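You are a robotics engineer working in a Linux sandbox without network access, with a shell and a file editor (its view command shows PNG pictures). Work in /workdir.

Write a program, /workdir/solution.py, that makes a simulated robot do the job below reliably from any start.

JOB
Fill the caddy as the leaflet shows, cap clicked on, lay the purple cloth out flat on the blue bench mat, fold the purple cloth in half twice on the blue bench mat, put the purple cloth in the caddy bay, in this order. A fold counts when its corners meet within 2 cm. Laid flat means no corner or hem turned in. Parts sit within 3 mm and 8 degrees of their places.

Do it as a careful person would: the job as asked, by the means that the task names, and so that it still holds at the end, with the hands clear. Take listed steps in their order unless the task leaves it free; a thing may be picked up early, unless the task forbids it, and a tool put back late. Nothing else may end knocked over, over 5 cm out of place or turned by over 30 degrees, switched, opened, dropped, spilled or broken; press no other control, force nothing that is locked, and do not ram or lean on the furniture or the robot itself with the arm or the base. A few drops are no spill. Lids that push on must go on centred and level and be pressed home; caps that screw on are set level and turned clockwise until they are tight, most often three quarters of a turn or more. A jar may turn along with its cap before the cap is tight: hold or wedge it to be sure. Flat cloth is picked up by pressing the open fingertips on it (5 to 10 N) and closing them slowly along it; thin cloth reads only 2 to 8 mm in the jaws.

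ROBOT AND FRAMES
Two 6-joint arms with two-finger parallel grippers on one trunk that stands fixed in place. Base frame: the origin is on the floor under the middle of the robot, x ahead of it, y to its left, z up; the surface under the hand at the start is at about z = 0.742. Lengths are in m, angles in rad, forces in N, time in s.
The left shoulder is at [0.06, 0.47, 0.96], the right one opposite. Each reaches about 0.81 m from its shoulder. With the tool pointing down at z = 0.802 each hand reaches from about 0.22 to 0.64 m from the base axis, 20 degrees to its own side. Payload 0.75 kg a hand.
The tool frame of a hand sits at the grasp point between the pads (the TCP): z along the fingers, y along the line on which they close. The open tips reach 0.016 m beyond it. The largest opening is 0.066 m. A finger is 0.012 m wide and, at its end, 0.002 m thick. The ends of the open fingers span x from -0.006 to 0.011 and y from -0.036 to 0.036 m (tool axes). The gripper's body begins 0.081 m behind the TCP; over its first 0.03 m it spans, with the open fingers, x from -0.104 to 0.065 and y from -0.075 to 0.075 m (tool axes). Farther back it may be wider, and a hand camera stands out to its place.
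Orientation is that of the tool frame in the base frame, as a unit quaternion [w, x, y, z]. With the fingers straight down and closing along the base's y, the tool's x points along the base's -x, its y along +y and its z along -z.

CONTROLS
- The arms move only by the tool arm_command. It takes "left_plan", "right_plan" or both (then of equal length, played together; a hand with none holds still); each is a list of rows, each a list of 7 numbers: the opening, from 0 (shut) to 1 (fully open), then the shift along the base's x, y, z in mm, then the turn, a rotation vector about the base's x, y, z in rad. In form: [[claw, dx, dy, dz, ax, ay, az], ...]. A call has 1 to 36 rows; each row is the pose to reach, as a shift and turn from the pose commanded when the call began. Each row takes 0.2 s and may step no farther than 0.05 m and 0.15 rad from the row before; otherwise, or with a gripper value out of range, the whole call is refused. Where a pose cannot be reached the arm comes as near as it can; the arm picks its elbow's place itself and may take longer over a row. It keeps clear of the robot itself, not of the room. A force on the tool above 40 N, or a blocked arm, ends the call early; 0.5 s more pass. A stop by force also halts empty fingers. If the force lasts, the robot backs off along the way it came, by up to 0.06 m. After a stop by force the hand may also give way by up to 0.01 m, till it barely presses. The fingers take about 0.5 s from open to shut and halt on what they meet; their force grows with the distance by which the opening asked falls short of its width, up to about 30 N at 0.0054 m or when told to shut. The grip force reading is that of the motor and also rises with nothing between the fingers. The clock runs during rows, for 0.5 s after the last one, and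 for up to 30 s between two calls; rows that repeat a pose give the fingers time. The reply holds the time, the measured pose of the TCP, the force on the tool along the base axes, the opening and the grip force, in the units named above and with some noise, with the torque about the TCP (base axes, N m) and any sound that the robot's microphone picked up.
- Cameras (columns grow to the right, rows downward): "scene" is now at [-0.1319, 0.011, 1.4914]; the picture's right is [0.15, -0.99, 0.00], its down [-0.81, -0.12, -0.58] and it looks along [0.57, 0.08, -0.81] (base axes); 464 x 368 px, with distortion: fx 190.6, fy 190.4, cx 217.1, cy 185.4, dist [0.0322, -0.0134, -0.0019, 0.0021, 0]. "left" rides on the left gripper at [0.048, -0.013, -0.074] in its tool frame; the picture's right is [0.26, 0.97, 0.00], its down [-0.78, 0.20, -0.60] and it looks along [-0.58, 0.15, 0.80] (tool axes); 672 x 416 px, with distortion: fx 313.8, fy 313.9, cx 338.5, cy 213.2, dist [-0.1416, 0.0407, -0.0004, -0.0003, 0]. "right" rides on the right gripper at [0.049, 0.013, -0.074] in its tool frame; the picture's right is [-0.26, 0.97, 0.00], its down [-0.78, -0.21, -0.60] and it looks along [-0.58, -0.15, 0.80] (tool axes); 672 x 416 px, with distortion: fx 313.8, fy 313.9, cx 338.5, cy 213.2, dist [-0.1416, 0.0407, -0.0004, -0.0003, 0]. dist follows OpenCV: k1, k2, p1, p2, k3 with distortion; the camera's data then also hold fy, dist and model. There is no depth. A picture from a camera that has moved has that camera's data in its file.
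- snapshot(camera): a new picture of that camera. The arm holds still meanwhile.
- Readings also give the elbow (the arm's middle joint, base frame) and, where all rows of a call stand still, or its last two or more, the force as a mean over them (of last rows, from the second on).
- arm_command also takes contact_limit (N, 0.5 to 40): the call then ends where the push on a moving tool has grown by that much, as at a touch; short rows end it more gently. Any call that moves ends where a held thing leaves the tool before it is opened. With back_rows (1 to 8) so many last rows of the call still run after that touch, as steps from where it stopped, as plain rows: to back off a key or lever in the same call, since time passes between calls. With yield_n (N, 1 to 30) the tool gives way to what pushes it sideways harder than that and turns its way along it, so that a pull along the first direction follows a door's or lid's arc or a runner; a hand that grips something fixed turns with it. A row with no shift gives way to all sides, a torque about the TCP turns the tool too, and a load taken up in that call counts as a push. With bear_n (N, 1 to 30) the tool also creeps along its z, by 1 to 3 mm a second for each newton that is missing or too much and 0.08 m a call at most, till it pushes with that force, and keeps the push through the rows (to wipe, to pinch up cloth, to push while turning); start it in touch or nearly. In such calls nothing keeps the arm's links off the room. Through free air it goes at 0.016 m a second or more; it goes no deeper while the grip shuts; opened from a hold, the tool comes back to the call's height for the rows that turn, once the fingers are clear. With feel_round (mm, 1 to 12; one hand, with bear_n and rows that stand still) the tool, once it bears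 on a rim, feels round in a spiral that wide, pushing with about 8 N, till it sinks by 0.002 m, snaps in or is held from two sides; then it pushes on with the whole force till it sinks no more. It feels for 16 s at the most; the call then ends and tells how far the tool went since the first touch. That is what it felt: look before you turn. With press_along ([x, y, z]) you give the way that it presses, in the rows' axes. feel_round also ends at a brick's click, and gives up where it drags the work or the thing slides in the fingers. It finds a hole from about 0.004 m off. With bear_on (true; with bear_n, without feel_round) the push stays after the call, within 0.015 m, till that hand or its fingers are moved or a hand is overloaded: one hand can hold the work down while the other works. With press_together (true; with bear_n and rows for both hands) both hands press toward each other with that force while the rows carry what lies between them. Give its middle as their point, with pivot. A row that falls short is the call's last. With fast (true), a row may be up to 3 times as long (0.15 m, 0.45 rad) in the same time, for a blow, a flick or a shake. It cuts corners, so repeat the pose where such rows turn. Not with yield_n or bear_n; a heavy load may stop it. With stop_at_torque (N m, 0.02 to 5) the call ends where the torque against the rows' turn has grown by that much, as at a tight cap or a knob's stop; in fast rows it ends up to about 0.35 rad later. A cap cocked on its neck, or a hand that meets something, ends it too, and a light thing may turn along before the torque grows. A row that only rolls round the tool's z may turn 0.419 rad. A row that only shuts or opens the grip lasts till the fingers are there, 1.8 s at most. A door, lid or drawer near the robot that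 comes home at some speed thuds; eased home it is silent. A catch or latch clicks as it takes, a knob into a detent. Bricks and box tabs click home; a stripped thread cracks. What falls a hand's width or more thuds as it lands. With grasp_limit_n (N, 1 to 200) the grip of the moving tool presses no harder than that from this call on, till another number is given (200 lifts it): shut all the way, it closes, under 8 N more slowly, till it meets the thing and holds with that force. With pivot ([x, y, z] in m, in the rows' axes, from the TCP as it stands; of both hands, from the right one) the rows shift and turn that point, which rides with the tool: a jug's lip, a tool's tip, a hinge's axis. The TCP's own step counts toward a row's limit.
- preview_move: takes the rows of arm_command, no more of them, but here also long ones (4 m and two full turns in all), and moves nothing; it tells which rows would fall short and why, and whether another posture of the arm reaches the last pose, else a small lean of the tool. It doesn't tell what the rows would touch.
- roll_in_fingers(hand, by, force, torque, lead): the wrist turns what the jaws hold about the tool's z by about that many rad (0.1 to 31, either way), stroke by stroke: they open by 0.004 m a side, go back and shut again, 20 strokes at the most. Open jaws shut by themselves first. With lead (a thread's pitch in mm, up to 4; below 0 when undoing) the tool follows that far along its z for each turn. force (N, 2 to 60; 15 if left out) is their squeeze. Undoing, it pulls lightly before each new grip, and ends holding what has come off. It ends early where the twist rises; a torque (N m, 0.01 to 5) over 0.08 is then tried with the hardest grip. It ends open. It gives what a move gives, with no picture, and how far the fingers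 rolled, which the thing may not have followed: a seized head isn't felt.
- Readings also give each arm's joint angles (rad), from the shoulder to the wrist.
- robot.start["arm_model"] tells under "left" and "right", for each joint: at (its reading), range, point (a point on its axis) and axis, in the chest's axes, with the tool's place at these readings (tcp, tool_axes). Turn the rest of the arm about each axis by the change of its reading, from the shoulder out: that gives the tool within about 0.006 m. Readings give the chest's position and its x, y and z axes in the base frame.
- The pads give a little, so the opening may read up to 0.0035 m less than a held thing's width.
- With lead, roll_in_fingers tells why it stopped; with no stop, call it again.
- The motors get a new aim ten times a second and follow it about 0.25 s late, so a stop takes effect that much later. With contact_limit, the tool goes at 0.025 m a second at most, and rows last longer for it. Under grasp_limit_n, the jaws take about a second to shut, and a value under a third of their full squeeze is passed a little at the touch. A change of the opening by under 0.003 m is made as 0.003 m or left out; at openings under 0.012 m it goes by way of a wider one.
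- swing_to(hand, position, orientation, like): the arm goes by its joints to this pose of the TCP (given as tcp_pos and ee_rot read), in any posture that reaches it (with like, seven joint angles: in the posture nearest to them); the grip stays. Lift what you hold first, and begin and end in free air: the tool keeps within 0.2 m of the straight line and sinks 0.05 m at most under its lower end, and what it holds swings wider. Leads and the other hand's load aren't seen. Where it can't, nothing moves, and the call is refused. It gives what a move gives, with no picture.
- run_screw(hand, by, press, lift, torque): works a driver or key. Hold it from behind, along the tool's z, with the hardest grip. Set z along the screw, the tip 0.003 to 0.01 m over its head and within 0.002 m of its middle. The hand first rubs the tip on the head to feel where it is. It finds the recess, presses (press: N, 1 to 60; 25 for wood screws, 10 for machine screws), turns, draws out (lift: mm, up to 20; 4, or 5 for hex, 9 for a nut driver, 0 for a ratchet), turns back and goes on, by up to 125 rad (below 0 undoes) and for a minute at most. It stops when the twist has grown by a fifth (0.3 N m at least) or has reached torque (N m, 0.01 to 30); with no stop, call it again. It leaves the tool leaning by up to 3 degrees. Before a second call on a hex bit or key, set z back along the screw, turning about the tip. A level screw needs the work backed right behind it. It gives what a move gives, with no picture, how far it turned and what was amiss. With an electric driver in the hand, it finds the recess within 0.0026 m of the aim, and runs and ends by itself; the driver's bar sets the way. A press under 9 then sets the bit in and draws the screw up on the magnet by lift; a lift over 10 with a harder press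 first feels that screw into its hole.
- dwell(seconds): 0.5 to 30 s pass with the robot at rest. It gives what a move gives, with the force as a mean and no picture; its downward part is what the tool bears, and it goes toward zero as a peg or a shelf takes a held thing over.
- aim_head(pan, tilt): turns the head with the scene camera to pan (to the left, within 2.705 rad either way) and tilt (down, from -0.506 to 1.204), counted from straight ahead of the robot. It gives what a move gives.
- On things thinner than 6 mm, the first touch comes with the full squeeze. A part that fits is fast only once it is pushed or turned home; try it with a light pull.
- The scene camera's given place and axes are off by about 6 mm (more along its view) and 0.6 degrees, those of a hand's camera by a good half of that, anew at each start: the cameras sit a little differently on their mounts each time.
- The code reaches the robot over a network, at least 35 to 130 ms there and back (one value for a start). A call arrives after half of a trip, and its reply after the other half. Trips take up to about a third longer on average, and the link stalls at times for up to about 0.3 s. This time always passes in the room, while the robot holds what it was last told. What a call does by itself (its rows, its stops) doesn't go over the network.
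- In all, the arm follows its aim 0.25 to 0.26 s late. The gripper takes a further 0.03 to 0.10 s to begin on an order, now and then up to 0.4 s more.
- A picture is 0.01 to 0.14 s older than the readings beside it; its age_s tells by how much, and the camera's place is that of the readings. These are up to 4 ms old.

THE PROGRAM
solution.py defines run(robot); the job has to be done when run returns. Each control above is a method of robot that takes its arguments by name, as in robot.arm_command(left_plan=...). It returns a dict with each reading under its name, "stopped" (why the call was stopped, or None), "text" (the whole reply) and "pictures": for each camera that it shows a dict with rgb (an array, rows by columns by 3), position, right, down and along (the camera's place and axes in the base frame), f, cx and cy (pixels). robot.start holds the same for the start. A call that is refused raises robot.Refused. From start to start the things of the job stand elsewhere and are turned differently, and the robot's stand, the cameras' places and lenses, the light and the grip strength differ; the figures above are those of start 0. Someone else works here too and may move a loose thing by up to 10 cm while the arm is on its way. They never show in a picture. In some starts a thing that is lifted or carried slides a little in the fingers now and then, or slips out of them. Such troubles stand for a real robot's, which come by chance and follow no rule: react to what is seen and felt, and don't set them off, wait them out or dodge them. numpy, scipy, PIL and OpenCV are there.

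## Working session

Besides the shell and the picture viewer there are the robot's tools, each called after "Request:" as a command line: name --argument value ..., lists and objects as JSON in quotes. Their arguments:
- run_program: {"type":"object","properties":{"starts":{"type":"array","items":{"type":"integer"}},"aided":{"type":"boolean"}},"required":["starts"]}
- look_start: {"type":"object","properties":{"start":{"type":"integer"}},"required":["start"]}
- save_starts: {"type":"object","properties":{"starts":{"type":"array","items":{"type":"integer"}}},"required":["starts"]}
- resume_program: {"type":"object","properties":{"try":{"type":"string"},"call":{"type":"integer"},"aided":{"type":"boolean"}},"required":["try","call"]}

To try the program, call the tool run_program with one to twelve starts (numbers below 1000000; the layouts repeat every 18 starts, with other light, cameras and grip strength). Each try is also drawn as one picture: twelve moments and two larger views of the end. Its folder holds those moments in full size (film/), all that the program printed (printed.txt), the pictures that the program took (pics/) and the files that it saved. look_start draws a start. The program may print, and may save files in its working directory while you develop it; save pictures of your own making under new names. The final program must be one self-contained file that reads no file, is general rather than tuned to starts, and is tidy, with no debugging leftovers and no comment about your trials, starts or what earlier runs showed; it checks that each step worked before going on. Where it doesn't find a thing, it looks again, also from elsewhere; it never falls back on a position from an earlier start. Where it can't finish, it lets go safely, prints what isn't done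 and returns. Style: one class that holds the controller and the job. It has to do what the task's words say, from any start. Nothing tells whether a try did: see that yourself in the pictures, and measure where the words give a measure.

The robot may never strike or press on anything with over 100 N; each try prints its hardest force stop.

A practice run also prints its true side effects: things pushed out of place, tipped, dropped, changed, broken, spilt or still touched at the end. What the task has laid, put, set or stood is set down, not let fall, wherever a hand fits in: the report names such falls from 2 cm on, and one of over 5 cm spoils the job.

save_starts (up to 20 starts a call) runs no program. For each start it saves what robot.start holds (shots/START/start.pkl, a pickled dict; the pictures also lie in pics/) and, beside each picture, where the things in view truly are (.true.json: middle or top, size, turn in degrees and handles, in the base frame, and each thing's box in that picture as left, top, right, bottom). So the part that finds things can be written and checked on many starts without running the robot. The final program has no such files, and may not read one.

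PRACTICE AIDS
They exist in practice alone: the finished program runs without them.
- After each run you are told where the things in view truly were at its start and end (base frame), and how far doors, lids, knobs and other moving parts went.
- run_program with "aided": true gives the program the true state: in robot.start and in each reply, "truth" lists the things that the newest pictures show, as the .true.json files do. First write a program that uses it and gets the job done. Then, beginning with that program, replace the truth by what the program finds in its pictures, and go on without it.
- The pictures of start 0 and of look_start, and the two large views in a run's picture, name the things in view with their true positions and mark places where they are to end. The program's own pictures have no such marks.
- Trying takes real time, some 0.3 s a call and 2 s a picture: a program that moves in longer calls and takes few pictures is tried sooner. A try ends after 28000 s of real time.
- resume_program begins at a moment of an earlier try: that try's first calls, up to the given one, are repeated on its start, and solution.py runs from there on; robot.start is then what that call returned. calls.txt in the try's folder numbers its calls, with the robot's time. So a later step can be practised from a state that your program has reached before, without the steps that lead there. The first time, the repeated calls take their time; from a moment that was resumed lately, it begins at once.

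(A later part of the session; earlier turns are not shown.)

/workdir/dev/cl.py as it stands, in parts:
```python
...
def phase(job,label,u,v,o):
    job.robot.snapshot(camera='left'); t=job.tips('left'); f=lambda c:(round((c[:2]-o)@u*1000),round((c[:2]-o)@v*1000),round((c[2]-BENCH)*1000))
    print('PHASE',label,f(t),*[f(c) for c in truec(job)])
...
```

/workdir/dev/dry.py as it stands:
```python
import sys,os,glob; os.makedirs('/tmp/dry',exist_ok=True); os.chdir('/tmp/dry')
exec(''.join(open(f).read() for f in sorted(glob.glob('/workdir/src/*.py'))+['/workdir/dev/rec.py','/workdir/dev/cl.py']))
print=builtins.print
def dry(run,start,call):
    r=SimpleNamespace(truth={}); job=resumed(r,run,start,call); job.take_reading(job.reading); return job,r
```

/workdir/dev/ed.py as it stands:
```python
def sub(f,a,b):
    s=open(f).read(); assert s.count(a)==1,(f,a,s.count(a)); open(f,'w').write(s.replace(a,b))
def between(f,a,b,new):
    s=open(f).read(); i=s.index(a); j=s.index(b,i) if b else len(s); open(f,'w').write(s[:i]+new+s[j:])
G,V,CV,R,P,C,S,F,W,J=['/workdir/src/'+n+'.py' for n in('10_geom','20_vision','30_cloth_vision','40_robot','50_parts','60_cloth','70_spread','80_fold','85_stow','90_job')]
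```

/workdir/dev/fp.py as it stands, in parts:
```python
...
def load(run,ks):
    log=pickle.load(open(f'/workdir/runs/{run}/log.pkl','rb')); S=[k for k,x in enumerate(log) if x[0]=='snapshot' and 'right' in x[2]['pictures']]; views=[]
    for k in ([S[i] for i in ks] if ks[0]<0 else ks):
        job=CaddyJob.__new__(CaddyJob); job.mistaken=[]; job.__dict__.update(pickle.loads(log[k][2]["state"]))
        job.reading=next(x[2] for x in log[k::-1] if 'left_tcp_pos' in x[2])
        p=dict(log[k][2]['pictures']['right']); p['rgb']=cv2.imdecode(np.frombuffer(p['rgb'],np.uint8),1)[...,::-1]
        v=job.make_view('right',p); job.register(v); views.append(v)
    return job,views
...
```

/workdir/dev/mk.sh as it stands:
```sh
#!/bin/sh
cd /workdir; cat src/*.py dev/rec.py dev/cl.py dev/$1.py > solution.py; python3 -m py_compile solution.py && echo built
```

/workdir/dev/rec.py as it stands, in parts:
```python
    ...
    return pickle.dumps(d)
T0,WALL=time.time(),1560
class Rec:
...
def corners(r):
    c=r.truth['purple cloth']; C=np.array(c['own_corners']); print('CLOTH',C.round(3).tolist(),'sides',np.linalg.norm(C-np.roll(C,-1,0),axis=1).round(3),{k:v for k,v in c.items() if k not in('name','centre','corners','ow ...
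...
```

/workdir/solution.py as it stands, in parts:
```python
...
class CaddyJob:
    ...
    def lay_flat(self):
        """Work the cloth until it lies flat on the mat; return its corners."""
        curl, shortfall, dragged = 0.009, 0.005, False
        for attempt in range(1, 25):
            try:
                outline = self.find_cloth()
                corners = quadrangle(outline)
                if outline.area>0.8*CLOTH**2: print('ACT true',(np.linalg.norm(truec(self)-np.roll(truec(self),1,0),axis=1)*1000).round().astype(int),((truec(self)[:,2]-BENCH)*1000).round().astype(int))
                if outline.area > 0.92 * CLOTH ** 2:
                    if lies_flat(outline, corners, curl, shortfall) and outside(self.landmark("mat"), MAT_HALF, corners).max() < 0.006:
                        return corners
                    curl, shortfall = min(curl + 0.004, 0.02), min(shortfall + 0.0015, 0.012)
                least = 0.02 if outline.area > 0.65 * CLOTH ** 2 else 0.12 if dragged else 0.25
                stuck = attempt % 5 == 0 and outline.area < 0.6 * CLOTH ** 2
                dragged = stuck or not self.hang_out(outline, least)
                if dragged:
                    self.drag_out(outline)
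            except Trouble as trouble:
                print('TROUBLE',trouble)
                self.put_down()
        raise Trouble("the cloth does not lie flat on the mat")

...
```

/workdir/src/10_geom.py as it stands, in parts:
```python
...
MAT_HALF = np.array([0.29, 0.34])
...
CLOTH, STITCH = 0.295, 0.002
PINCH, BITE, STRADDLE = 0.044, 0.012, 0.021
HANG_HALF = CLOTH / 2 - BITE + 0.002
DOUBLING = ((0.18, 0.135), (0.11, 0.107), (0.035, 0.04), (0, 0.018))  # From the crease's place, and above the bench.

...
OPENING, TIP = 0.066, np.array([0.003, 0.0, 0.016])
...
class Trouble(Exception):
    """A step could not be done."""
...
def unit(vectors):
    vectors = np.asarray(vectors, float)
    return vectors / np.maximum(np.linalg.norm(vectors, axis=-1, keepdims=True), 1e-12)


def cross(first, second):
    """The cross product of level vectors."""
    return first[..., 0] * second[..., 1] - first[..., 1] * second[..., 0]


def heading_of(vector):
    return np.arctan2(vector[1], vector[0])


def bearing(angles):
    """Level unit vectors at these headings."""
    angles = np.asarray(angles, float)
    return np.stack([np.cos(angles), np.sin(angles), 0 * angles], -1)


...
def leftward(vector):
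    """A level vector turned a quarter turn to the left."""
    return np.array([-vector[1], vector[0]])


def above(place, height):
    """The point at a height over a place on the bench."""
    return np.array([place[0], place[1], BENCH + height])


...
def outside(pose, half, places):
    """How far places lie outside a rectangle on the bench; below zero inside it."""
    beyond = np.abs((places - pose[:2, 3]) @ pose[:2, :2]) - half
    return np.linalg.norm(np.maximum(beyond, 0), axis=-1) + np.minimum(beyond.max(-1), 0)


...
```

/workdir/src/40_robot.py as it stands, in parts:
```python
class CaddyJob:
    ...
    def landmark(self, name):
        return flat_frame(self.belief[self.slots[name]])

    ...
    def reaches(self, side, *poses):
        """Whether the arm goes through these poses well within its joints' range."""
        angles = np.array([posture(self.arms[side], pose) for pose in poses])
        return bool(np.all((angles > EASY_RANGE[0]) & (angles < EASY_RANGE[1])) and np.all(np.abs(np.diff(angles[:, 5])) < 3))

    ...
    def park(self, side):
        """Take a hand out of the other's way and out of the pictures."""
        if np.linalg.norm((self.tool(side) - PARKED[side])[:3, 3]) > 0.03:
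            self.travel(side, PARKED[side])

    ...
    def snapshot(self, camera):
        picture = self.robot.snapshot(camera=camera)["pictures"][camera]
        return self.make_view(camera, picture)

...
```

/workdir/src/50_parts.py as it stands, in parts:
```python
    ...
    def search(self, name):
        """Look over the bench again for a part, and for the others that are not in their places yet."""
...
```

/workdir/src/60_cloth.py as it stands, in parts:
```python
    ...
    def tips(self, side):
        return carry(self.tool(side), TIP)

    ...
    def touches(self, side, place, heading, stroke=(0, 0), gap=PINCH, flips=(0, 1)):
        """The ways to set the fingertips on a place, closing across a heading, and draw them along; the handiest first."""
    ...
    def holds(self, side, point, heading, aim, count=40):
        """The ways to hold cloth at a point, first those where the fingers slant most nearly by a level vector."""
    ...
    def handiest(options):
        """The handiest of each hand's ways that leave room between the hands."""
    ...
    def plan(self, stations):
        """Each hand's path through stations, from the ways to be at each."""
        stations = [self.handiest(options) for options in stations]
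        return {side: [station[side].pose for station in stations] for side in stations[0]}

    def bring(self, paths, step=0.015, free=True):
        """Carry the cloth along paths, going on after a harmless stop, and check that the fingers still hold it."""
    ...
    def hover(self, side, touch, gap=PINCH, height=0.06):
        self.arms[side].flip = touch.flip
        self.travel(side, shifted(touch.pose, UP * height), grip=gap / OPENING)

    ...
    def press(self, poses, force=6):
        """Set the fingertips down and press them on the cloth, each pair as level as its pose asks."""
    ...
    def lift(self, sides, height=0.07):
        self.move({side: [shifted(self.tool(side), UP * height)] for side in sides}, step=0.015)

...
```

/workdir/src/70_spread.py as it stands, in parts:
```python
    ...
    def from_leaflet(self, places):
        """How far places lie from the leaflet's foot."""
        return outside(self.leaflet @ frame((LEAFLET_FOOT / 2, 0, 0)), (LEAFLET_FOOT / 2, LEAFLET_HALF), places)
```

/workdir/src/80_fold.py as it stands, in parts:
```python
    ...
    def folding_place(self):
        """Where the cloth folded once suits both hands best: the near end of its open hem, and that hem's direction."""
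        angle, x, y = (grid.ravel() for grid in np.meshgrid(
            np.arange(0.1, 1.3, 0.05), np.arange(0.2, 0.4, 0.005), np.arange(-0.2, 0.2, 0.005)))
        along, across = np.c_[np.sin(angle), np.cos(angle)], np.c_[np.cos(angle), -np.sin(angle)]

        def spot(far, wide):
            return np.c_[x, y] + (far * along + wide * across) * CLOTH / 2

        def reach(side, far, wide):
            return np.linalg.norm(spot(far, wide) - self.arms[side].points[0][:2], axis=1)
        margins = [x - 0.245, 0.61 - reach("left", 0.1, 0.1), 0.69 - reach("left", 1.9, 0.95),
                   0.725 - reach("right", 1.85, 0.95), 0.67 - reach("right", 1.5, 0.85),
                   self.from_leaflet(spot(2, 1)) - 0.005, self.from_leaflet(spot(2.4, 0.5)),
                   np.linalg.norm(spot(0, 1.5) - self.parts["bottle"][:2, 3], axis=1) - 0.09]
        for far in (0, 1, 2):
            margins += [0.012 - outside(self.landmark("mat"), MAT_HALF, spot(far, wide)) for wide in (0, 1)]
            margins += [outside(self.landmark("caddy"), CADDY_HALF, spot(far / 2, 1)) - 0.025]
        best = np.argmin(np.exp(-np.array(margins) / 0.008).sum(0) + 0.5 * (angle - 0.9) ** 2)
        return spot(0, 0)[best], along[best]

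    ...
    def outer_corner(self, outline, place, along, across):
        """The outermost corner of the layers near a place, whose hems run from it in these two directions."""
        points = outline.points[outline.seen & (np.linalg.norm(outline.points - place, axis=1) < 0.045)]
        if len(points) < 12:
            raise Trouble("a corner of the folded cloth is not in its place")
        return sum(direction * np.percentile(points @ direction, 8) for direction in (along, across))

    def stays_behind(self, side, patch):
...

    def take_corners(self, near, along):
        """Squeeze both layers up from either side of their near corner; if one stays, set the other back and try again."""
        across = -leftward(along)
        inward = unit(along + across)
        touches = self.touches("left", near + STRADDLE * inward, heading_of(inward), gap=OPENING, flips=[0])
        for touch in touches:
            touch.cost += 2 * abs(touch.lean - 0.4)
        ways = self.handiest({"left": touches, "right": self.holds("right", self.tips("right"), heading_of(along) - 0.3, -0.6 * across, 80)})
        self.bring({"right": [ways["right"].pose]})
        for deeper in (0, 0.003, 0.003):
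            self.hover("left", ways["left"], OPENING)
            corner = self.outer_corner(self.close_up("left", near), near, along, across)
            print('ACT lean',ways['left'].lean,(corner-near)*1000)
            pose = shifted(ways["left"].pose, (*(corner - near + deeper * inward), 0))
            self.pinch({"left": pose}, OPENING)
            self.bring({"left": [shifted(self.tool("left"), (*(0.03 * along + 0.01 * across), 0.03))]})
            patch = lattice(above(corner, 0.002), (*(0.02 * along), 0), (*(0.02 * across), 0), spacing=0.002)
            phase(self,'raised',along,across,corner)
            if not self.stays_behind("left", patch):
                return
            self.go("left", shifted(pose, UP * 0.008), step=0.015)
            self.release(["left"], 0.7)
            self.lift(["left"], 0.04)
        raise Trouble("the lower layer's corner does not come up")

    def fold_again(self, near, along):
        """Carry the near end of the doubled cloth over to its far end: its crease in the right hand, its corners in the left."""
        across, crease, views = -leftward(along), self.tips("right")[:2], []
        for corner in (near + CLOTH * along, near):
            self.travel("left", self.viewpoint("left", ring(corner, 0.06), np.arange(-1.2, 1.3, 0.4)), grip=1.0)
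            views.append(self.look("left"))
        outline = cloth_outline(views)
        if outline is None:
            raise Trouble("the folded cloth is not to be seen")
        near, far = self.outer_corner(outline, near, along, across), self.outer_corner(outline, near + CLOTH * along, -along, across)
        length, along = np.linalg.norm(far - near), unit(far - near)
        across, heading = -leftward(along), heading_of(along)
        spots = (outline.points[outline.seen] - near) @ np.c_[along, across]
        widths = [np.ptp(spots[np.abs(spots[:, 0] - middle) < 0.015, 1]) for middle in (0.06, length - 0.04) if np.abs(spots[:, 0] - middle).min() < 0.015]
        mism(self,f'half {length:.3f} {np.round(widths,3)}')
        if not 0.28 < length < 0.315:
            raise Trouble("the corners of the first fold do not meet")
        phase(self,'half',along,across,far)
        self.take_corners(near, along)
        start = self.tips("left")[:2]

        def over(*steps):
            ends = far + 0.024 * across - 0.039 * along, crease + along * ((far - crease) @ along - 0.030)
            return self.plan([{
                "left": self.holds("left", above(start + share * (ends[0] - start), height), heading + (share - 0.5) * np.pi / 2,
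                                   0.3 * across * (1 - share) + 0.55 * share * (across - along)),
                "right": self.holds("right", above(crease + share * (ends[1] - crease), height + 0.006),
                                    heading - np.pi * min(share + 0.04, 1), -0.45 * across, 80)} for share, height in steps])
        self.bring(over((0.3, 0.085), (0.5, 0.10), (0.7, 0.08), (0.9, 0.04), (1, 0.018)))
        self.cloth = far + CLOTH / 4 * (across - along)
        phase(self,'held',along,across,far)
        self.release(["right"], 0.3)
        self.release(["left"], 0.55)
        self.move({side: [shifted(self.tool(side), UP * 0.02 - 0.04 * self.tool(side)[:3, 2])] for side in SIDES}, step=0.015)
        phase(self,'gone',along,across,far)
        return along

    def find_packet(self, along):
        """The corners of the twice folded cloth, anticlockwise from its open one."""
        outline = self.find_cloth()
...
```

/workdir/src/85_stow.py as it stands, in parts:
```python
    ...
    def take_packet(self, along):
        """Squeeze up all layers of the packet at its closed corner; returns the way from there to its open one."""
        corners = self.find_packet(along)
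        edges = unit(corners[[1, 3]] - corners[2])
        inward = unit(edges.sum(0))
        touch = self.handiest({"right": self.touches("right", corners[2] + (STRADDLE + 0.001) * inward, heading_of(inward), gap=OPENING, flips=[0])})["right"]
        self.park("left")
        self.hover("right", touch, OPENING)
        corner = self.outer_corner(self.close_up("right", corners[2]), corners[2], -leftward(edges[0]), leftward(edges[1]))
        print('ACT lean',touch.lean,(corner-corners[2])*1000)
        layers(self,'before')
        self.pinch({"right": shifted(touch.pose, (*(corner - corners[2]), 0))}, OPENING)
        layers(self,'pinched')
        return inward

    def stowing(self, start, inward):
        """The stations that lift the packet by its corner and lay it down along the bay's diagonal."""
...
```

```bash
cd /workdir && cp -r src old/src19 && cat > dev/p1.py <<'EOF'
exec(open('/workdir/dev/ed.py').read())
sub(F,"""        return sum(direction * np.percentile(points @ direction, 8) for direction in (along, across))
""","""        normals = np.array([-leftward(along), leftward(across)]) * -np.sign(cross(along, across))
        return np.linalg.solve(normals, np.percentile(points @ normals.T, 8, axis=0))

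    def straddles(self, side, corner, along, across):
        \"\"\"The ways to set the open fingertips on either side of a corner, whose hems run from it in these two directions.\"\"\"
        found = []
        for twist in (0, -0.18, 0.18, -0.35, 0.35):
            inward = bearing(heading_of(along + across) + twist)[:2]
            place = corner + STRADDLE * (inward @ across * along + inward @ along * across)
            for touch in self.touches(side, place, heading_of(inward), gap=OPENING, flips=[0]):
                touch.cost += 2 * abs(touch.lean - 0.4) + 8 * abs(twist)
                found.append(touch)
        return found
""")
between(F,"""    def take_corners(self, near, along):""","""        self.bring({"right": [ways["right"].pose]})""",'''    def corner_ways(self, near, along, crease):
        """How the left hand takes the near corners while the right one holds the crease."""
        across = -leftward(along)
        return self.handiest({"left": self.straddles("left", near, along, across),
                              "right": self.holds("right", crease, heading_of(along) - 0.3, -0.6 * across, 80)})

    def take_corners(self, near, along):
        """Squeeze both layers up from either side of their near corner; if one stays, set the other back and try again."""
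        across = -leftward(along)
        inward, ways = unit(along + across), self.corner_ways(near, along, self.tips("right"))
''')
between(F,"""        start = self.tips("left")[:2]
""","""        self.cloth = far + CLOTH / 4""",'''        self.bring(self.crossing(self.tips("left")[:2], crease, far, along))
''')
sub(F,"""    def fold_again(self, near, along):""",'''    def crossing(self, start, crease, far, along):
        """The paths that carry the held corners on to the far ones, and the crease as nearly level with them as its hand reaches."""
        across, heading = -leftward(along), heading_of(along)
        for short in (0.03, 0.042, 0.054, 0.066):
            ends = far + 0.027 * across - 0.033 * along, crease + along * ((far - crease) @ along - short)
            try:
                print('ACT short',short)
                return self.plan([{
                    "left": self.holds("left", above(start + share * (ends[0] - start), height), heading + (share - 0.5) * np.pi / 2,
                                       0.3 * across * (1 - share) + 0.55 * share * (across - along)),
                    "right": self.holds("right", above(crease + share * (ends[1] - crease), height + 0.006),
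                                        heading - np.pi * min(share + 0.04, 1), -0.45 * across, 80)} for share, height in CROSSING])
            except Trouble:
                continue
        raise Trouble("the hands cannot make the second fold")

    def pat(self, side, place, heading):
        """Press a ridge that the fingers have left down again."""
        for touch in self.touches(side, place, heading, gap=0.012, flips=[0])[:1]:
            self.hover(side, touch, 0.012, 0.045)
            self.press({side: touch.pose}, 3)
            self.lift([side])

    def fold_again(self, near, along):''')
sub(F,"""        phase(self,'gone',along,across,far)
""","""        phase(self,'gone',along,across,far)
        self.park("right")
        self.pat("left", far + 0.014 * across - 0.025 * along, heading_of(across - along))
        phase(self,'patted',along,across,far)
""")
sub(F,"        across, heading = -leftward(along), heading_of(along)\n        spots","        across = -leftward(along)\n        spots")
sub(G,"""DOUBLING = ""","""CROSSING = ((0.3, 0.085), (0.5, 0.10), (0.7, 0.08), (0.9, 0.04), (1, 0.018))  # The share of the way, and the height.
DOUBLING = """)
between(F,"""        margins = [x - 0.245""","""                   self.from_leaflet(spot(2, 1))""",'''        margins = [x - 0.245, 0.588 - reach("left", 0.1, 0.1), 0.69 - reach("left", 1.9, 0.95),
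                   0.735 - reach("right", 1.85, 0.95), 0.68 - reach("right", 1.5, 0.85),
''')
between(W,"""        touch = self.handiest(""","""        self.park("left")""",'''        touch = self.handiest({"right": self.straddles("right", corners[2], *edges)})["right"]
''')
sub(W,"corners[2], -leftward(edges[0]), leftward(edges[1]))","corners[2], *edges)")
EOF
python3 dev/p1.py && sed -n 45,150p src/80_fold.py && cat > dev/t3.py <<'EOF'
exec(open('/workdir/dev/dry.py').read())
import re,multiprocessing as mp
def one(a):
    run,st=a
    global print
    txt=open(f'/workdir/runs/{run}_start{st}/log.txt').read()
    call=int(re.search(r'#(\d+) snapshot[^\n]*\n(?:[^#][^\n]*\n)*?VIEWS',txt).group(1)) if 0 else None
    log=pickle.load(open(f'/workdir/runs/{run}_start{st}/log.pkl','rb'))
    call=max(i for i,x in enumerate(log) if x[0]=='snapshot' and 'state' in x[2]); del log
    job,r=dry(run,st,call)
    if len(job.seated)<4: return f'{st} parts missing'
    n0,al=job.folding_place(); out=f'L{st%18} mat {job.belief[30:32].round(2)} leaf {job.leaflet[:2,3].round(2)} place {n0} {heading_of(al):.2f} '
    ac=-leftward(al); out+=f"off {outside(job.landmark('mat'),MAT_HALF,np.array([n0,n0+CLOTH*al,n0+CLOTH*al+CLOTH/2*ac])).round(3)}"
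    msgs=[]; print=lambda *a: msgs.append(a)
    for dn,dh in (((0,0),0),((0.006,-0.01),0),((0,0.008),0.03),((0.008,0),-0.05)):
        near=n0+dn; along=bearing(heading_of(al)+dh)[:2]; across=-leftward(along); crease=near+0.012*along+0.133*across
        job.arms['left'].flip=job.arms['right'].flip=0
        try:
            w=job.corner_ways(near,along,above(crease,0.018)); t=w['left']
            out+=f" | tw {t.heading-heading_of(along+across):.2f} lean {t.lean:.1f}"
            p=job.crossing(t.place+0.03*along+0.01*across,crease,near+0.3*along,along); out+=f" s{msgs[-1][1]}"
            far=near+0.3*along
            out+=' pat%d'%len(job.touches('left',far+0.014*across-0.025*along,heading_of(across-along),gap=0.012,flips=[0]))
            c=near+0.14*along+0.152*across
            t=job.handiest({'right':job.straddles('right',c,along,-across)})['right']; out+=f" st {t.heading-heading_of(along-across):.2f}/{t.lean:.1f}"
            job.plan(job.stowing(t.place,unit(along-across)))
        except Trouble as e: out+=' FAIL '+str(e)[-14:]
    return out
todo=[(134,s) for s in range(490,502)]+[(133,s) for s in (484,485,486,487,488,489)]+[(128,s) for s in (466,467,468,469,471)]
with mp.Pool(8) as p:
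    for o in p.map(one,todo): builtins.print(o)
EOF
nproc; time OMP_NUM_THREADS=1 python3 dev/t3.py
```

```text
        half = np.linalg.norm(carry(touches["left"].pose, TIP) - carry(touches["right"].pose, TIP)) / 2
        across, centre, yaw, end_yaw = -leftward(along), corners.mean(0), heading_of(inward["left"]), heading_of(-along)
        end = near + CLOTH / 2 * along + (CLOTH / 2 - 0.012) * across
        stations = [self.between_hands(centre + share * (end - 0.185 * across - centre), 0.16 - 0.015 * share, yaw + share * (end_yaw - yaw), half)
                    for share in np.linspace(0, 1, 4)]
        stations += [self.between_hands(end - back * across, height, end_yaw, half, -0.3 * (height < 0.05)) for back, height in DOUBLING]
        paths = self.plan(stations)
        self.pinch({side: touch.pose for side, touch in touches.items()})
        self.bring(paths)
        self.cloth = near + CLOTH / 2 * (along + across / 2)
        self.release(["left"])
        self.lift(["left"])

    def outer_corner(self, outline, place, along, across):
        """The outermost corner of the layers near a place, whose hems run from it in these two directions."""
        points = outline.points[outline.seen & (np.linalg.norm(outline.points - place, axis=1) < 0.045)]
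        if len(points) < 12:
            raise Trouble("a corner of the folded cloth is not in its place")
        normals = np.array([-leftward(along), leftward(across)]) * -np.sign(cross(along, across))
        return np.linalg.solve(normals, np.percentile(points @ normals.T, 8, axis=0))

    def straddles(self, side, corner, along, across):
        """The ways to set the open fingertips on either side of a corner, whose hems run from it in these two directions."""
        found = []
        for twist in (0, -0.18, 0.18, -0.35, 0.35):
            inward = bearing(heading_of(along + across) + twist)[:2]
            place = corner + STRADDLE * (inward @ across * along + inward @ along * across)
            for touch in self.touches(side, place, heading_of(inward), gap=OPENING, flips=[0]):
                touch.cost += 2 * abs(touch.lean - 0.4) + 8 * abs(twist)
                found.append(touch)
        return found

    def stays_behind(self, side, patch):
        """Whether the hand's camera sees cloth on a patch of the mat."""
        view = self.look(side)
        pixels = project(view, patch, self.tool(side) @ self.arms[side].mount)
        shown = sample(view.clear, pixels)
        print('ACT stayed',round(shown @ sample(view.maps["purple"], pixels) / (shown.sum() + 1),2),round(shown.mean(),2),self.gap(side))
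        return shown @ sample(view.maps["purple"], pixels) > 0.2 * (shown.sum() + 1)

    def corner_ways(self, near, along, crease):
        """How the left hand takes the near corners while the right one holds the crease."""
        across = -leftward(along)
        return self.handiest({"left": self.straddles("left", near, along, across),
                              "right": self.holds("right", crease, heading_of(along) - 0.3, -0.6 * across, 80)})

    def take_corners(self, near, along):
        """Squeeze both layers up from either side of their near corner; if one stays, set the other back and try again."""
        across = -leftward(along)
        inward, ways = unit(along + across), self.corner_ways(near, along, self.tips("right"))
        self.bring({"right": [ways["right"].pose]})
        for deeper in (0, 0.003, 0.003):
            self.hover("left", ways["left"], OPENING)
            corner = self.outer_corner(self.close_up("left", near), near, along, across)
            print('ACT lean',ways['left'].lean,(corner-near)*1000)
            pose = shifted(ways["left"].pose, (*(corner - near + deeper * inward), 0))
            self.pinch({"left": pose}, OPENING)
            self.bring({"left": [shifted(self.tool("left"), (*(0.03 * along + 0.01 * across), 0.03))]})
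            patch = lattice(above(corner, 0.002), (*(0.02 * along), 0), (*(0.02 * across), 0), spacing=0.002)
            phase(self,'raised',along,across,corner)
            if not self.stays_behind("left", patch):
                return
            self.go("left", shifted(pose, UP * 0.008), step=0.015)
            self.release(["left"], 0.7)
            self.lift(["left"], 0.04)
        raise Trouble("the lower layer's corner does not come up")

    def crossing(self, start, crease, far, along):
        """The paths that carry the held corners on to the far ones, and the crease as nearly level with them as its hand reaches."""
        across, heading = -leftward(along), heading_of(along)
        for short in (0.03, 0.042, 0.054, 0.066):
            ends = far + 0.027 * across - 0.033 * along, crease + along * ((far - crease) @ along - short)
            try:
                print('ACT short',short)
                return self.plan([{
                    "left": self.holds("left", above(start + share * (ends[0] - start), height), heading + (share - 0.5) * np.pi / 2,
                                       0.3 * across * (1 - share) + 0.55 * share * (across - along)),
                    "right": self.holds("right", above(crease + share * (ends[1] - crease), height + 0.006),
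                                        heading - np.pi * min(share + 0.04, 1), -0.45 * across, 80)} for share, height in CROSSING])
            except Trouble:
                continue
        raise Trouble("the hands cannot make the second fold")

    def pat(self, side, place, heading):
        """Press a ridge that the fingers have left down again."""
        for touch in self.touches(side, place, heading, gap=0.012, flips=[0])[:1]:
            self.hover(side, touch, 0.012, 0.045)
            self.press({side: touch.pose}, 3)
            self.lift([side])

    def fold_again(self, near, along):
        """Carry the near end of the doubled cloth over to its far end: its crease in the right hand, its corners in the left."""
        across, crease, views = -leftward(along), self.tips("right")[:2], []
        for corner in (near + CLOTH * along, near):
            self.travel("left", self.viewpoint("left", ring(corner, 0.06), np.arange(-1.2, 1.3, 0.4)), grip=1.0)
            views.append(self.look("left"))
        outline = cloth_outline(views)
        if outline is None:
            raise Trouble("the folded cloth is not to be seen")
        near, far = self.outer_corner(outline, near, along, across), self.outer_corner(outline, near + CLOTH * along, -along, across)
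        length, along = np.linalg.norm(far - near), unit(far - near)
        across = -leftward(along)
        spots = (outline.points[outline.seen] - near) @ np.c_[along, across]
        widths = [np.ptp(spots[np.abs(spots[:, 0] - middle) < 0.015, 1]) for middle in (0.06, length - 0.04) if np.abs(spots[:, 0] - middle).min() < 0.015]
        mism(self,f'half {length:.3f} {np.round(widths,3)}')
        if not 0.28 < length < 0.315:
2
L4 mat [ 0.46 -0.15] leaf [ 0.55 -0.02] place [ 0.25  -0.075] 1.07 off [-0.082 -0.005 -0.075] | tw 0.00 lean 0.2 s0.03 pat13 st 0.00/0.4 | tw -0.18 lean 0.3 s0.03 pat13 st 0.00/0.4 | tw 0.00 lean 0.2 s0.03 pat13 st 0.00/0.4 | tw 0.00 lean 0.3 s0.03 pat12 st 0.00/0.4
L5 mat [ 0.55 -0.25] leaf [ 0.69 -0.28] place [ 0.25 -0.08] 0.67 off [ 0.011  0.017 -0.098] | tw 0.00 lean 0.2 s0.03 pat8 st 0.00/0.4 | tw 0.00 lean 0.3 s0.03 pat7 st 0.00/0.4 | tw 0.00 lean 0.2 s0.03 pat9 st 0.00/0.4 | tw 0.00 lean 0.3 s0.03 pat6 st 0.00/0.4
L6 mat [ 0.46 -0.25] leaf [ 0.55 -0.07] place [ 0.24 -0.08] 0.67 off [-0.072  0.016 -0.1  ] | tw 0.00 lean 0.1 s0.03 pat8 st 0.00/0.4 | tw 0.00 lean 0.2 s0.03 pat7 st 0.00/0.4 | tw 0.00 lean 0.1 s0.03 pat9 st 0.00/0.4 | tw 0.00 lean 0.2 s0.03 pat7 st 0.00/0.4
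L7 mat [ 0.46 -0.16] leaf [ 0.6  -0.05] place [ 0.255 -0.01 ] 0.62 off [-0.083 -0.022 -0.141] | tw 0.00 lean 0.3 s0.03 pat10 st 0.00/0.4 | tw 0.00 lean 0.3 s0.03 pat10 st 0.00/0.4 | tw 0.00 lean 0.3 s0.03 pat11 st 0.00/0.4 | tw 0.00 lean 0.4 s0.03 pat9 st 0.00/0.4
L8 mat [ 0.46 -0.2 ] leaf [ 0.59 -0.15] place [ 0.25 -0.06] 0.72 off [-0.08  -0.004 -0.115] | tw 0.00 lean 0.2 s0.03 pat10 st 0.00/0.4 | tw 0.00 lean 0.3 s0.03 pat9 st 0.00/0.4 | tw 0.00 lean 0.2 s0.03 pat10 st 0.00/0.4 | tw 0.00 lean 0.3 s0.03 pat8 st 0.00/0.4
L9 mat [ 0.45 -0.15] leaf [ 0.61 -0.13] place [0.255 0.015] 0.52 off [-0.095 -0.026 -0.154] | tw 0.00 lean 0.3 s0.03 pat10 st 0.00/0.4 | tw 0.00 lean 0.3 s0.03 pat9 st 0.00/0.4 | tw 0.00 lean 0.3 s0.03 pat11 st 0.00/0.4 | tw 0.00 lean 0.4 s0.03 pat9 st 0.00/0.4
L10 mat [ 0.56 -0.15] leaf [ 0.7  -0.06] place [ 0.27  -0.045] 0.72 off [ 0.001 -0.04  -0.151] | tw 0.00 lean 0.4 s0.03 pat9 st 0.00/0.4 | tw 0.00 lean 0.4 s0.03 pat9 st 0.00/0.4 | tw 0.00 lean 0.4 s0.03 pat10 st 0.00/0.4 | tw 0.00 lean 0.4 s0.03 pat8 st 0.00/0.4
L11 mat [ 0.55 -0.1 ] leaf [ 0.73 -0.08] place [ 0.265 -0.015] 0.62 off [-0.005 -0.086 -0.207] | tw 0.00 lean 0.4 s0.03 pat10 st 0.00/0.4 | tw 0.00 lean 0.4 s0.03 pat9 st 0.00/0.4 | tw 0.00 lean 0.4 s0.03 pat11 st 0.00/0.4 | tw 0.00 lean 0.4 s0.03 pat8 st 0.00/0.4
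L12 mat [ 0.45 -0.1 ] leaf [ 0.62 -0.04] place [0.255 0.045] 0.42 off [-0.092 -0.073 -0.159] | tw 0.00 lean 0.3 s0.03 pat11 st 0.00/0.4 | tw 0.00 lean 0.3 s0.03 pat9 st 0.00/0.4 | tw 0.00 lean 0.3 s0.03 pat12 st 0.00/0.4 | tw 0.00 lean 0.4 s0.03 pat9 st 0.00/0.4
L13 mat [ 0.46 -0.25] leaf [ 0.54 -0.13] place [ 0.235 -0.08 ] 0.67 off [-0.067  0.018 -0.097] | tw 0.00 lean 0.1 s0.03 pat8 st 0.00/0.4 | tw 0.00 lean 0.2 s0.03 pat8 st 0.00/0.4 | tw 0.00 lean 0.1 s0.03 pat9 st 0.00/0.4 | tw 0.00 lean 0.1 s0.03 pat7 st 0.00/0.4
L14 mat [ 0.45 -0.16] leaf [ 0.48 -0.01] place [ 0.245 -0.095] 1.37 off [-0.082  0.009 -0.02 ] | tw 0.00 lean -0.1 s0.03 pat10 st 0.00/0.4 | tw 0.18 lean -0.3 s0.03 pat10 st 0.00/0.3 | tw 0.00 lean -0.0 s0.03 pat10 st -0.18/0.4 | tw 0.00 lean -0.3 s0.03 pat10 st 0.00/0.4
L15 mat [ 0.46 -0.15] leaf [0.57 0.02] place [ 0.25  -0.015] 0.72 off [-0.085 -0.014 -0.126] | tw 0.00 lean 0.2 s0.03 pat12 st 0.00/0.4 | tw 0.00 lean 0.3 s0.03 pat11 st 0.00/0.4 | tw 0.00 lean 0.2 s0.03 pat12 st 0.00/0.4 | tw 0.00 lean 0.3 s0.03 pat11 st 0.00/0.4
484 parts missing
485 parts missing
486 parts missing
487 parts missing
488 parts missing
489 parts missing
466 parts missing
L17 mat [ 0.51 -0.2 ] leaf [ 0.64 -0.17] place [ 0.26  -0.055] 0.72 off [-0.043 -0.002 -0.113] | tw 0.00 lean 0.4 s0.03 pat9 st 0.00/0.4 | tw 0.00 lean 0.4 s0.03 pat9 st 0.00/0.4 | tw 0.00 lean 0.4 s0.03 pat10 st 0.00/0.4 | tw 0.00 lean 0.4 s0.03 pat8 st 0.00/0.4
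L0 mat [ 0.55 -0.1 ] leaf [ 0.69 -0.07] place [ 0.265 -0.015] 0.62 off [-0.009 -0.087 -0.207] | tw 0.00 lean 0.4 s0.03 pat10 st 0.00/0.4 | tw 0.00 lean 0.4 s0.03 pat9 st 0.00/0.4 | tw 0.00 lean 0.4 s0.03 pat11 st 0.00/0.4 | tw 0.00 lean 0.4 s0.03 pat8 st 0.00/0.4
L1 mat [ 0.46 -0.15] leaf [ 0.6  -0.01] place [0.255 0.   ] 0.57 off [-0.089 -0.031 -0.155] | tw 0.00 lean 0.3 s0.03 pat10 st 0.00/0.4 | tw 0.00 lean 0.3 s0.03 pat9 st 0.00/0.4 | tw 0.00 lean 0.3 s0.03 pat11 st 0.00/0.4 | tw 0.00 lean 0.4 s0.03 pat9 st 0.00/0.4
L3 mat [ 0.51 -0.2 ] leaf [ 0.66 -0.17] place [ 0.26  -0.055] 0.72 off [-0.045 -0.001 -0.113] | tw 0.00 lean 0.4 s0.03 pat9 st 0.00/0.4 | tw 0.00 lean 0.4 s0.03 pat9 st 0.00/0.4 | tw 0.00 lean 0.4 s0.03 pat10 st 0.00/0.4 | tw 0.00 lean 0.4 s0.03 pat8 st 0.00/0.4
real	1m9.736s
user	2m9.834s
sys	0m5.975s
```

```bash
cd /workdir && for s in 490 491 492 494 496 499 500 501; do echo == $s; grep -E "^FLAT|ACT true|ACT lay|HANG|DRAG|TROUBLE|DONE|down \[|VIEWS" runs/134_start$s/log.txt | grep -v "  down" | cut -c1-150; done; grep -n -B12 "did not get down" runs/134_start500/log.txt | cut -c1-240
```

```text
== 490
VIEWS 111,113 area 0.22 true 0.23 seen 1.0
ACT DRAG [(2, 2)]
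VIEWS 136,138 area 0.38 true 0.39 seen 1.0
ACT lay 0.185 0.457
ACT HANG out 0.48 [(2, 8), (3, 3)]
VIEWS 164,166 area 0.95 true 0.92 seen 1.0
ACT true [288 286 287 282] [1 3 1 7]
FLAT? [303. 276. 286. 288.] [2. 2. 5. 4.]
ACT lay 0.555 0.308
ACT HANG in 1.27 [(0, 3), (1, 2)]
VIEWS 190,192 area 1.0 true 1.0 seen 1.0
ACT true [293 297 292 291] [1 2 1 9]
FLAT? [297. 298. 298. 295.] [0. 0. 2. 5.]
DONE flat [293. 297. 292. 291.] [1. 2. 1. 9.] 1.0
TROUBLE the hands cannot get there
VIEWS 216,218 area 0.51 true 0.51 seen 1.0
ACT lay 0.555 0.308
ACT HANG in 0.69 [(3, 2), (1, 4)]
VIEWS 242,244 area 1.01 true 1.0 seen 1.0
ACT true [294 298 293 292] [1 1 1 7]
FLAT? [297. 299. 299. 297.] [3. 1. 2. 3.]
DONE flat [294. 298. 293. 292.] [1. 1. 1. 7.] 1.0
== 491
VIEWS 114,116 area 0.27 true 0.29 seen 1.0
ACT DRAG [(2, 8)]
VIEWS 133,135 area 0.36 true 0.38 seen 1.0
ACT lay 0.185 0.497
ACT HANG out 0.77 [(2, 2), (3, 4)]
VIEWS 168,170 area 0.92 true 0.89 seen 1.0
ACT true [264 288 243 293] [1 2 1 1]
FLAT? [302. 273. 290. 272.] [1. 2. 4. 3.]
ACT lay 0.623 0.363
ACT HANG in 0.64 [(0, 4), (1, 8)]
VIEWS 196,198 area 0.96 true 0.94 seen 1.0
ACT true [268 298 267 291] [1 1 1 1]
FLAT? [298. 283. 300. 282.] [2. 2. 2. 3.]
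ACT lay 0.185 0.497
ACT HANG out 1.46 [(2, 15), (3, 12)]
VIEWS 224,226 area 0.93 true 0.92 seen 1.0
ACT true [260 294 263 290] [1 1 1 1]
FLAT? [304. 265. 296. 281.] [7. 3. 2. 3.]
ACT lay 0.623 0.363
ACT HANG in 1.46 [(0, 5), (1, 7)]
VIEWS 251,253 area 1.01 true 0.98 seen 1.0
ACT true [293 297 292 291] [1 1 1 1]
FLAT? [298. 298. 300. 296.] [6. 2. 3. 5.]
DONE flat [293. 297. 292. 291.] [1. 1. 1. 1.] 0.98
== 492
VIEWS 112,114 area 0.25 true 0.27 seen 1.0
ACT DRAG [(2, 10)]
VIEWS 130,132 area 0.36 true 0.38 seen 1.0
ACT lay 0.185 0.437
ACT HANG out 0.70 [(2, 6), (3, 5)]
VIEWS 157,159 area 0.96 true 0.94 seen 1.0
ACT true [295 285 293 285] [1 3 5 1]
FLAT? [300. 280. 291. 288.] [3. 3. 5. 3.]
ACT lay 0.535 0.308
ACT HANG in 1.39 [(0, 5), (1, 5)]
VIEWS 183,185 area 0.99 true 0.98 seen 1.0
ACT true [289 298 292 298] [1 1 5 1]
FLAT? [301. 291. 288. 296.] [1. 1. 1. 2.]
ACT lay 0.185 0.442
ACT HANG out 1.36 [(2, 10), (3, 7)]
VIEWS 211,213 area 0.96 true 0.97 seen 1.0
ACT true [291 298 295 284] [1 2 4 1]
FLAT? [298. 274. 297. 293.] [5. 3. 2. 1.]
ACT lay 0.54 0.308
ACT HANG in 1.47 [(0, 4), (1, 4)]
VIEWS 237,239 area 1.02 true 1.0 seen 1.0
ACT true [297 298 295 294] [1 2 5 5]
FLAT? [298. 298. 300. 300.] [3. 3. 1. 1.]
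DONE flat [297. 298. 295. 294.] [1. 2. 5. 5.] 1.0
TROUBLE the hands cannot get there
VIEWS 263,265 area 0.53 true 0.51 seen 1.0
ACT lay 0.54 0.308
ACT HANG in 0.76 [(0, 5), (2, 1)]
== 494
VIEWS 115,117 area 0.28 true 0.29 seen 1.0
ACT DRAG [(2, 6)]
VIEWS 133,135 area 0.38 true 0.39 seen 1.0
ACT lay 0.185 0.497
ACT HANG out 0.84 [(2, 7), (3, 5)]
VIEWS 160,162 area 0.93 true 0.89 seen 1.0
ACT true [291 291 228 288] [1 3 1 1]
FLAT? [305. 297. 293. 253.] [5. 3. 3. 4.]
ACT lay 0.595 0.313
ACT HANG in 1.37 [(0, 3), (1, 4)]
VIEWS 187,189 area 1.01 true 1.0 seen 1.0
ACT true [295 299 291 292] [1 3 1 8]
FLAT? [295. 298. 299. 298.] [1. 1. 2. 5.]
DONE flat [295. 299. 291. 292.] [1. 3. 1. 8.] 1.0
VIEWS 229,231 area 0.26 true 0.27 seen 1.0
== 496
VIEWS 123,125 area 0.25 true 0.28 seen 1.0
ACT DRAG [(2, 9)]
VIEWS 141,143 area 0.43 true 0.45 seen 1.0
ACT lay 0.185 0.497
ACT HANG out 1.01 [(2, 3), (3, 8)]
VIEWS 169,171 area 0.94 true 0.91 seen 1.0
ACT true [296 289 239 293] [1 2 1 1]
FLAT? [297. 285. 294. 271.] [2. 2. 6. 1.]
ACT lay 0.635 0.375
ACT HANG in 0.91 [(1, 5), (2, 39)]
VIEWS 197,199 area 0.89 true 0.89 seen 1.0
ACT true [291 238 288 295] [1 1 1 1]
ACT lay 0.185 0.497
ACT HANG out 1.32 [(3, 8), (0, 7)]
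VIEWS 225,227 area 0.96 true 0.94 seen 1.0
ACT true [282 296 296 296] [1 1 1 1]
FLAT? [295. 282. 302. 280.] [2. 3. 5. 3.]
ACT lay 0.635 0.375
ACT HANG in 1.28 [(1, 5), (2, 5)]
VIEWS 251,253 area 1.01 true 1.0 seen 1.0
ACT true [296 297 298 298] [1 1 1 1]
FLAT? [300. 297. 300. 297.] [2. 2. 1. 3.]
DONE flat [296. 297. 298. 298.] [1. 1. 1. 1.] 1.0
== 499
VIEWS 111,113 area 0.25 true 0.26 seen 1.0
ACT DRAG [(2, 9)]
VIEWS 129,131 area 0.32 true 0.33 seen 1.0
ACT lay 0.185 0.442
ACT HANG out 0.21 [(2, 4), (3, 17)]
VIEWS 156,158 area 0.76 true 0.74 seen 1.0
ACT lay 0.54 0.308
ACT HANG in 1.17 [(0, 3), (1, 4)]
VIEWS 183,185,187 area 0.99 true 0.99 seen 1.0
ACT true [294 299 285 293] [1 1 3 1]
FLAT? [295. 297. 298. 291.] [2. 2. 1. 2.]
DONE flat [294. 299. 285. 293.] [1. 1. 3. 1.] 0.99
TROUBLE the hands cannot get there
VIEWS 212,214 area 0.54 true 0.52 seen 1.0
ACT lay 0.54 0.308
ACT HANG in 0.59 [(0, 5), (1, 4)]
VIEWS 239,241 area 0.93 true 0.92 seen 1.0
ACT true [290 275 287 293] [1 1 1 1]
FLAT? [299. 275. 299. 267.] [4. 2. 2. 5.]
ACT lay 0.185 0.442
ACT HANG out 0.86 [(2, 9), (3, 6)]
== 500
VIEWS 113,115 area 0.32 true 0.32 seen 1.0
ACT DRAG [(2, 8)]
VIEWS 133,135 area 0.41 true 0.39 seen 1.0
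ACT lay 0.185 0.398
ACT HANG out 0.71 [(2, 26), (3, 2)]
VIEWS 159,161 area 0.81 true 0.76 seen 1.0
ACT true [273 294 136 290] [1 1 3 1]
ACT lay 0.52 0.308
ACT HANG in 1.27 [(0, 4), (1, 7)]
VIEWS 186,188 area 0.71 true 0.7 seen 1.0
ACT lay 0.185 0.398
ACT HANG out 0.94 [(2, 8), (3, 2)]
VIEWS 212,214 area 0.99 true 0.95 seen 1.0
ACT true [274 293 287 298] [2 1 1 2]
FLAT? [301. 292. 297. 289.] [ 2. 11.  3.  1.]
ACT DRAG [(0, 3)]
TROUBLE the fingers did not get down to the cloth
VIEWS 222,224 area 0.99 true 0.95 seen 1.0
ACT true [274 293 287 298] [2 1 1 2]
FLAT? [302. 292. 296. 289.] [ 2. 11.  3.  1.]
DONE flat [274. 293. 287. 298.] [2. 1. 1. 2.] 0.95
TROUBLE the hands cannot get there
VIEWS 248,250 area 0.52 true 0.51 seen 1.0
ACT lay 0.52 0.308
ACT HANG in 1.10 [(0, 1), (2, 6)]
== 501
VIEWS 126,128 area 0.25 true 0.26 seen 1.0
ACT DRAG [(2, 6)]
VIEWS 145,147 area 0.43 true 0.44 seen 1.0
ACT lay 0.185 0.442
ACT HANG out 1.22 [(2, 5), (3, 8)]
VIEWS 172,174 area 0.98 true 0.97 seen 1.0
ACT true [297 289 290 291] [1 3 1 2]
FLAT? [300. 292. 289. 293.] [1. 2. 2. 4.]
ACT lay 0.54 0.308
ACT HANG in 1.47 [(0, 7), (1, 6)]
VIEWS 199,201 area 1.0 true 0.99 seen 1.0
ACT true [287 298 296 298] [1 3 1 2]
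FLAT? [300. 291. 289. 302.] [1. 1. 1. 5.]
DONE flat [287. 298. 296. 298.] [1. 3. 1. 2.] 0.99
TROUBLE the hands cannot get there
VIEWS 225,227 area 0.52 true 0.51 seen 1.0
ACT lay 0.54 0.308
ACT HANG in 1.00 [(0, 6), (1, 1)]
VIEWS 252,254 area 0.99 true 0.99 seen 1.0
ACT true [285 297 295 298] [1 3 1 2]
FLAT? [302. 290. 288. 298.] [5. 2. 2. 6.]
ACT lay 0.185 0.442
ACT HANG out 1.38 [(2, 5), (3, 7)]
VIEWS 280,282 area 1.02 true 1.0 seen 1.0
ACT true [299 298 296 299] [1 4 1 2]
FLAT? [299. 300. 300. 298.] [2. 3. 1. 1.]
DONE flat [299. 298. 296. 299.] [1. 4. 1. 2.] 1.0
383-FLAT? [301. 292. 297. 289.] [ 2. 11.  3.  1.]
384-ACT skip
385-ACT skip
386-ACT skip
387-ACT skip
388-ACT DRAG [(0, 3)]
389-  #215 t=508.5 arm_command l n=23 p=[0.2273, 0.1516, 0.8186] F=[2.0, -1.7, -1.9] gap=0.0439 gf=0.0  w=11.5 
390-  #216 snapshot {'camera': 'left'}
391-    look [-0.   0.1  0.   0.4  0.4 -0.7 -0.1  0.   0.2 -0.   0.   0.1] 4 16 caddy 1.0
392-  #217 t=511.2 arm_command l n=6 p=[0.2229, 0.1485, 0.7757] F=[0.6, -0.1, 0.7] gap=0.0439 gf=0.0  w=3.4 left hand out of reach, approached as far as the arm can: row 4 (row 4: the arm would meet the robot's body; short by 0.007 m and 0.
393-  #218 t=512.1 arm_command l n=8 p=[0.2226, 0.1487, 0.7753] F=[0.1, -0.1, 1.7] gap=0.0439 gf=0.0  w=0.7 left hand out of reach, approached as far as the arm can: row 1 (row 1: the arm would meet the robot's body; short by 0.011 m and 0.
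394-     down [array([-2.3,  1.8, 25.1])]
395:TROUBLE the fingers did not get down to the cloth
```

```bash
cd /workdir && cat > dev/p2.py <<'EOF'
exec(open('/workdir/dev/ed.py').read())
sub(S,"curl, shortfall, dragged = 0.009, 0.005, False","curl, shortfall, dragged = 0.008, 0.006, False")
sub(S,"min(curl + 0.004, 0.02), min(shortfall + 0.0015, 0.012)","min(curl + 0.001, 0.014), min(shortfall + 0.0015, 0.012)")
sub(F,"def straddles(self, side, corner, along, across):","def straddles(self, side, corner, along, across, depth=STRADDLE):")
sub(F,"place = corner + STRADDLE * (","place = corner + depth * (")
sub(W,"corners[2], *edges)})","corners[2], *edges, 0.024)})")
sub('/workdir/dev/rec.py',"time.time(),1560","time.time(),2000")
EOF
python3 dev/p2.py && sh dev/mk.sh e1 && grep -n -A8 "def layers" dev/cl.py && python3 -m pyflakes solution.py 2>/dev/null | head
```

```text
built
50:def layers(job,label):
51-    job.robot.snapshot(camera='right'); C=truec(job); t=job.tips('right'); u=unit(-job.tool('right')[:2,0])
52-    print('LAYERS',label,round(np.degrees(heading_of(u))),round((t[2]-BENCH)*1000),[(round((c[:2]-t[:2])@u*1000),round((c[:2]-t[:2])@leftward(u)*1000),round((c[2]-BENCH)*1000)) for c in C],job.gap('right'))
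```

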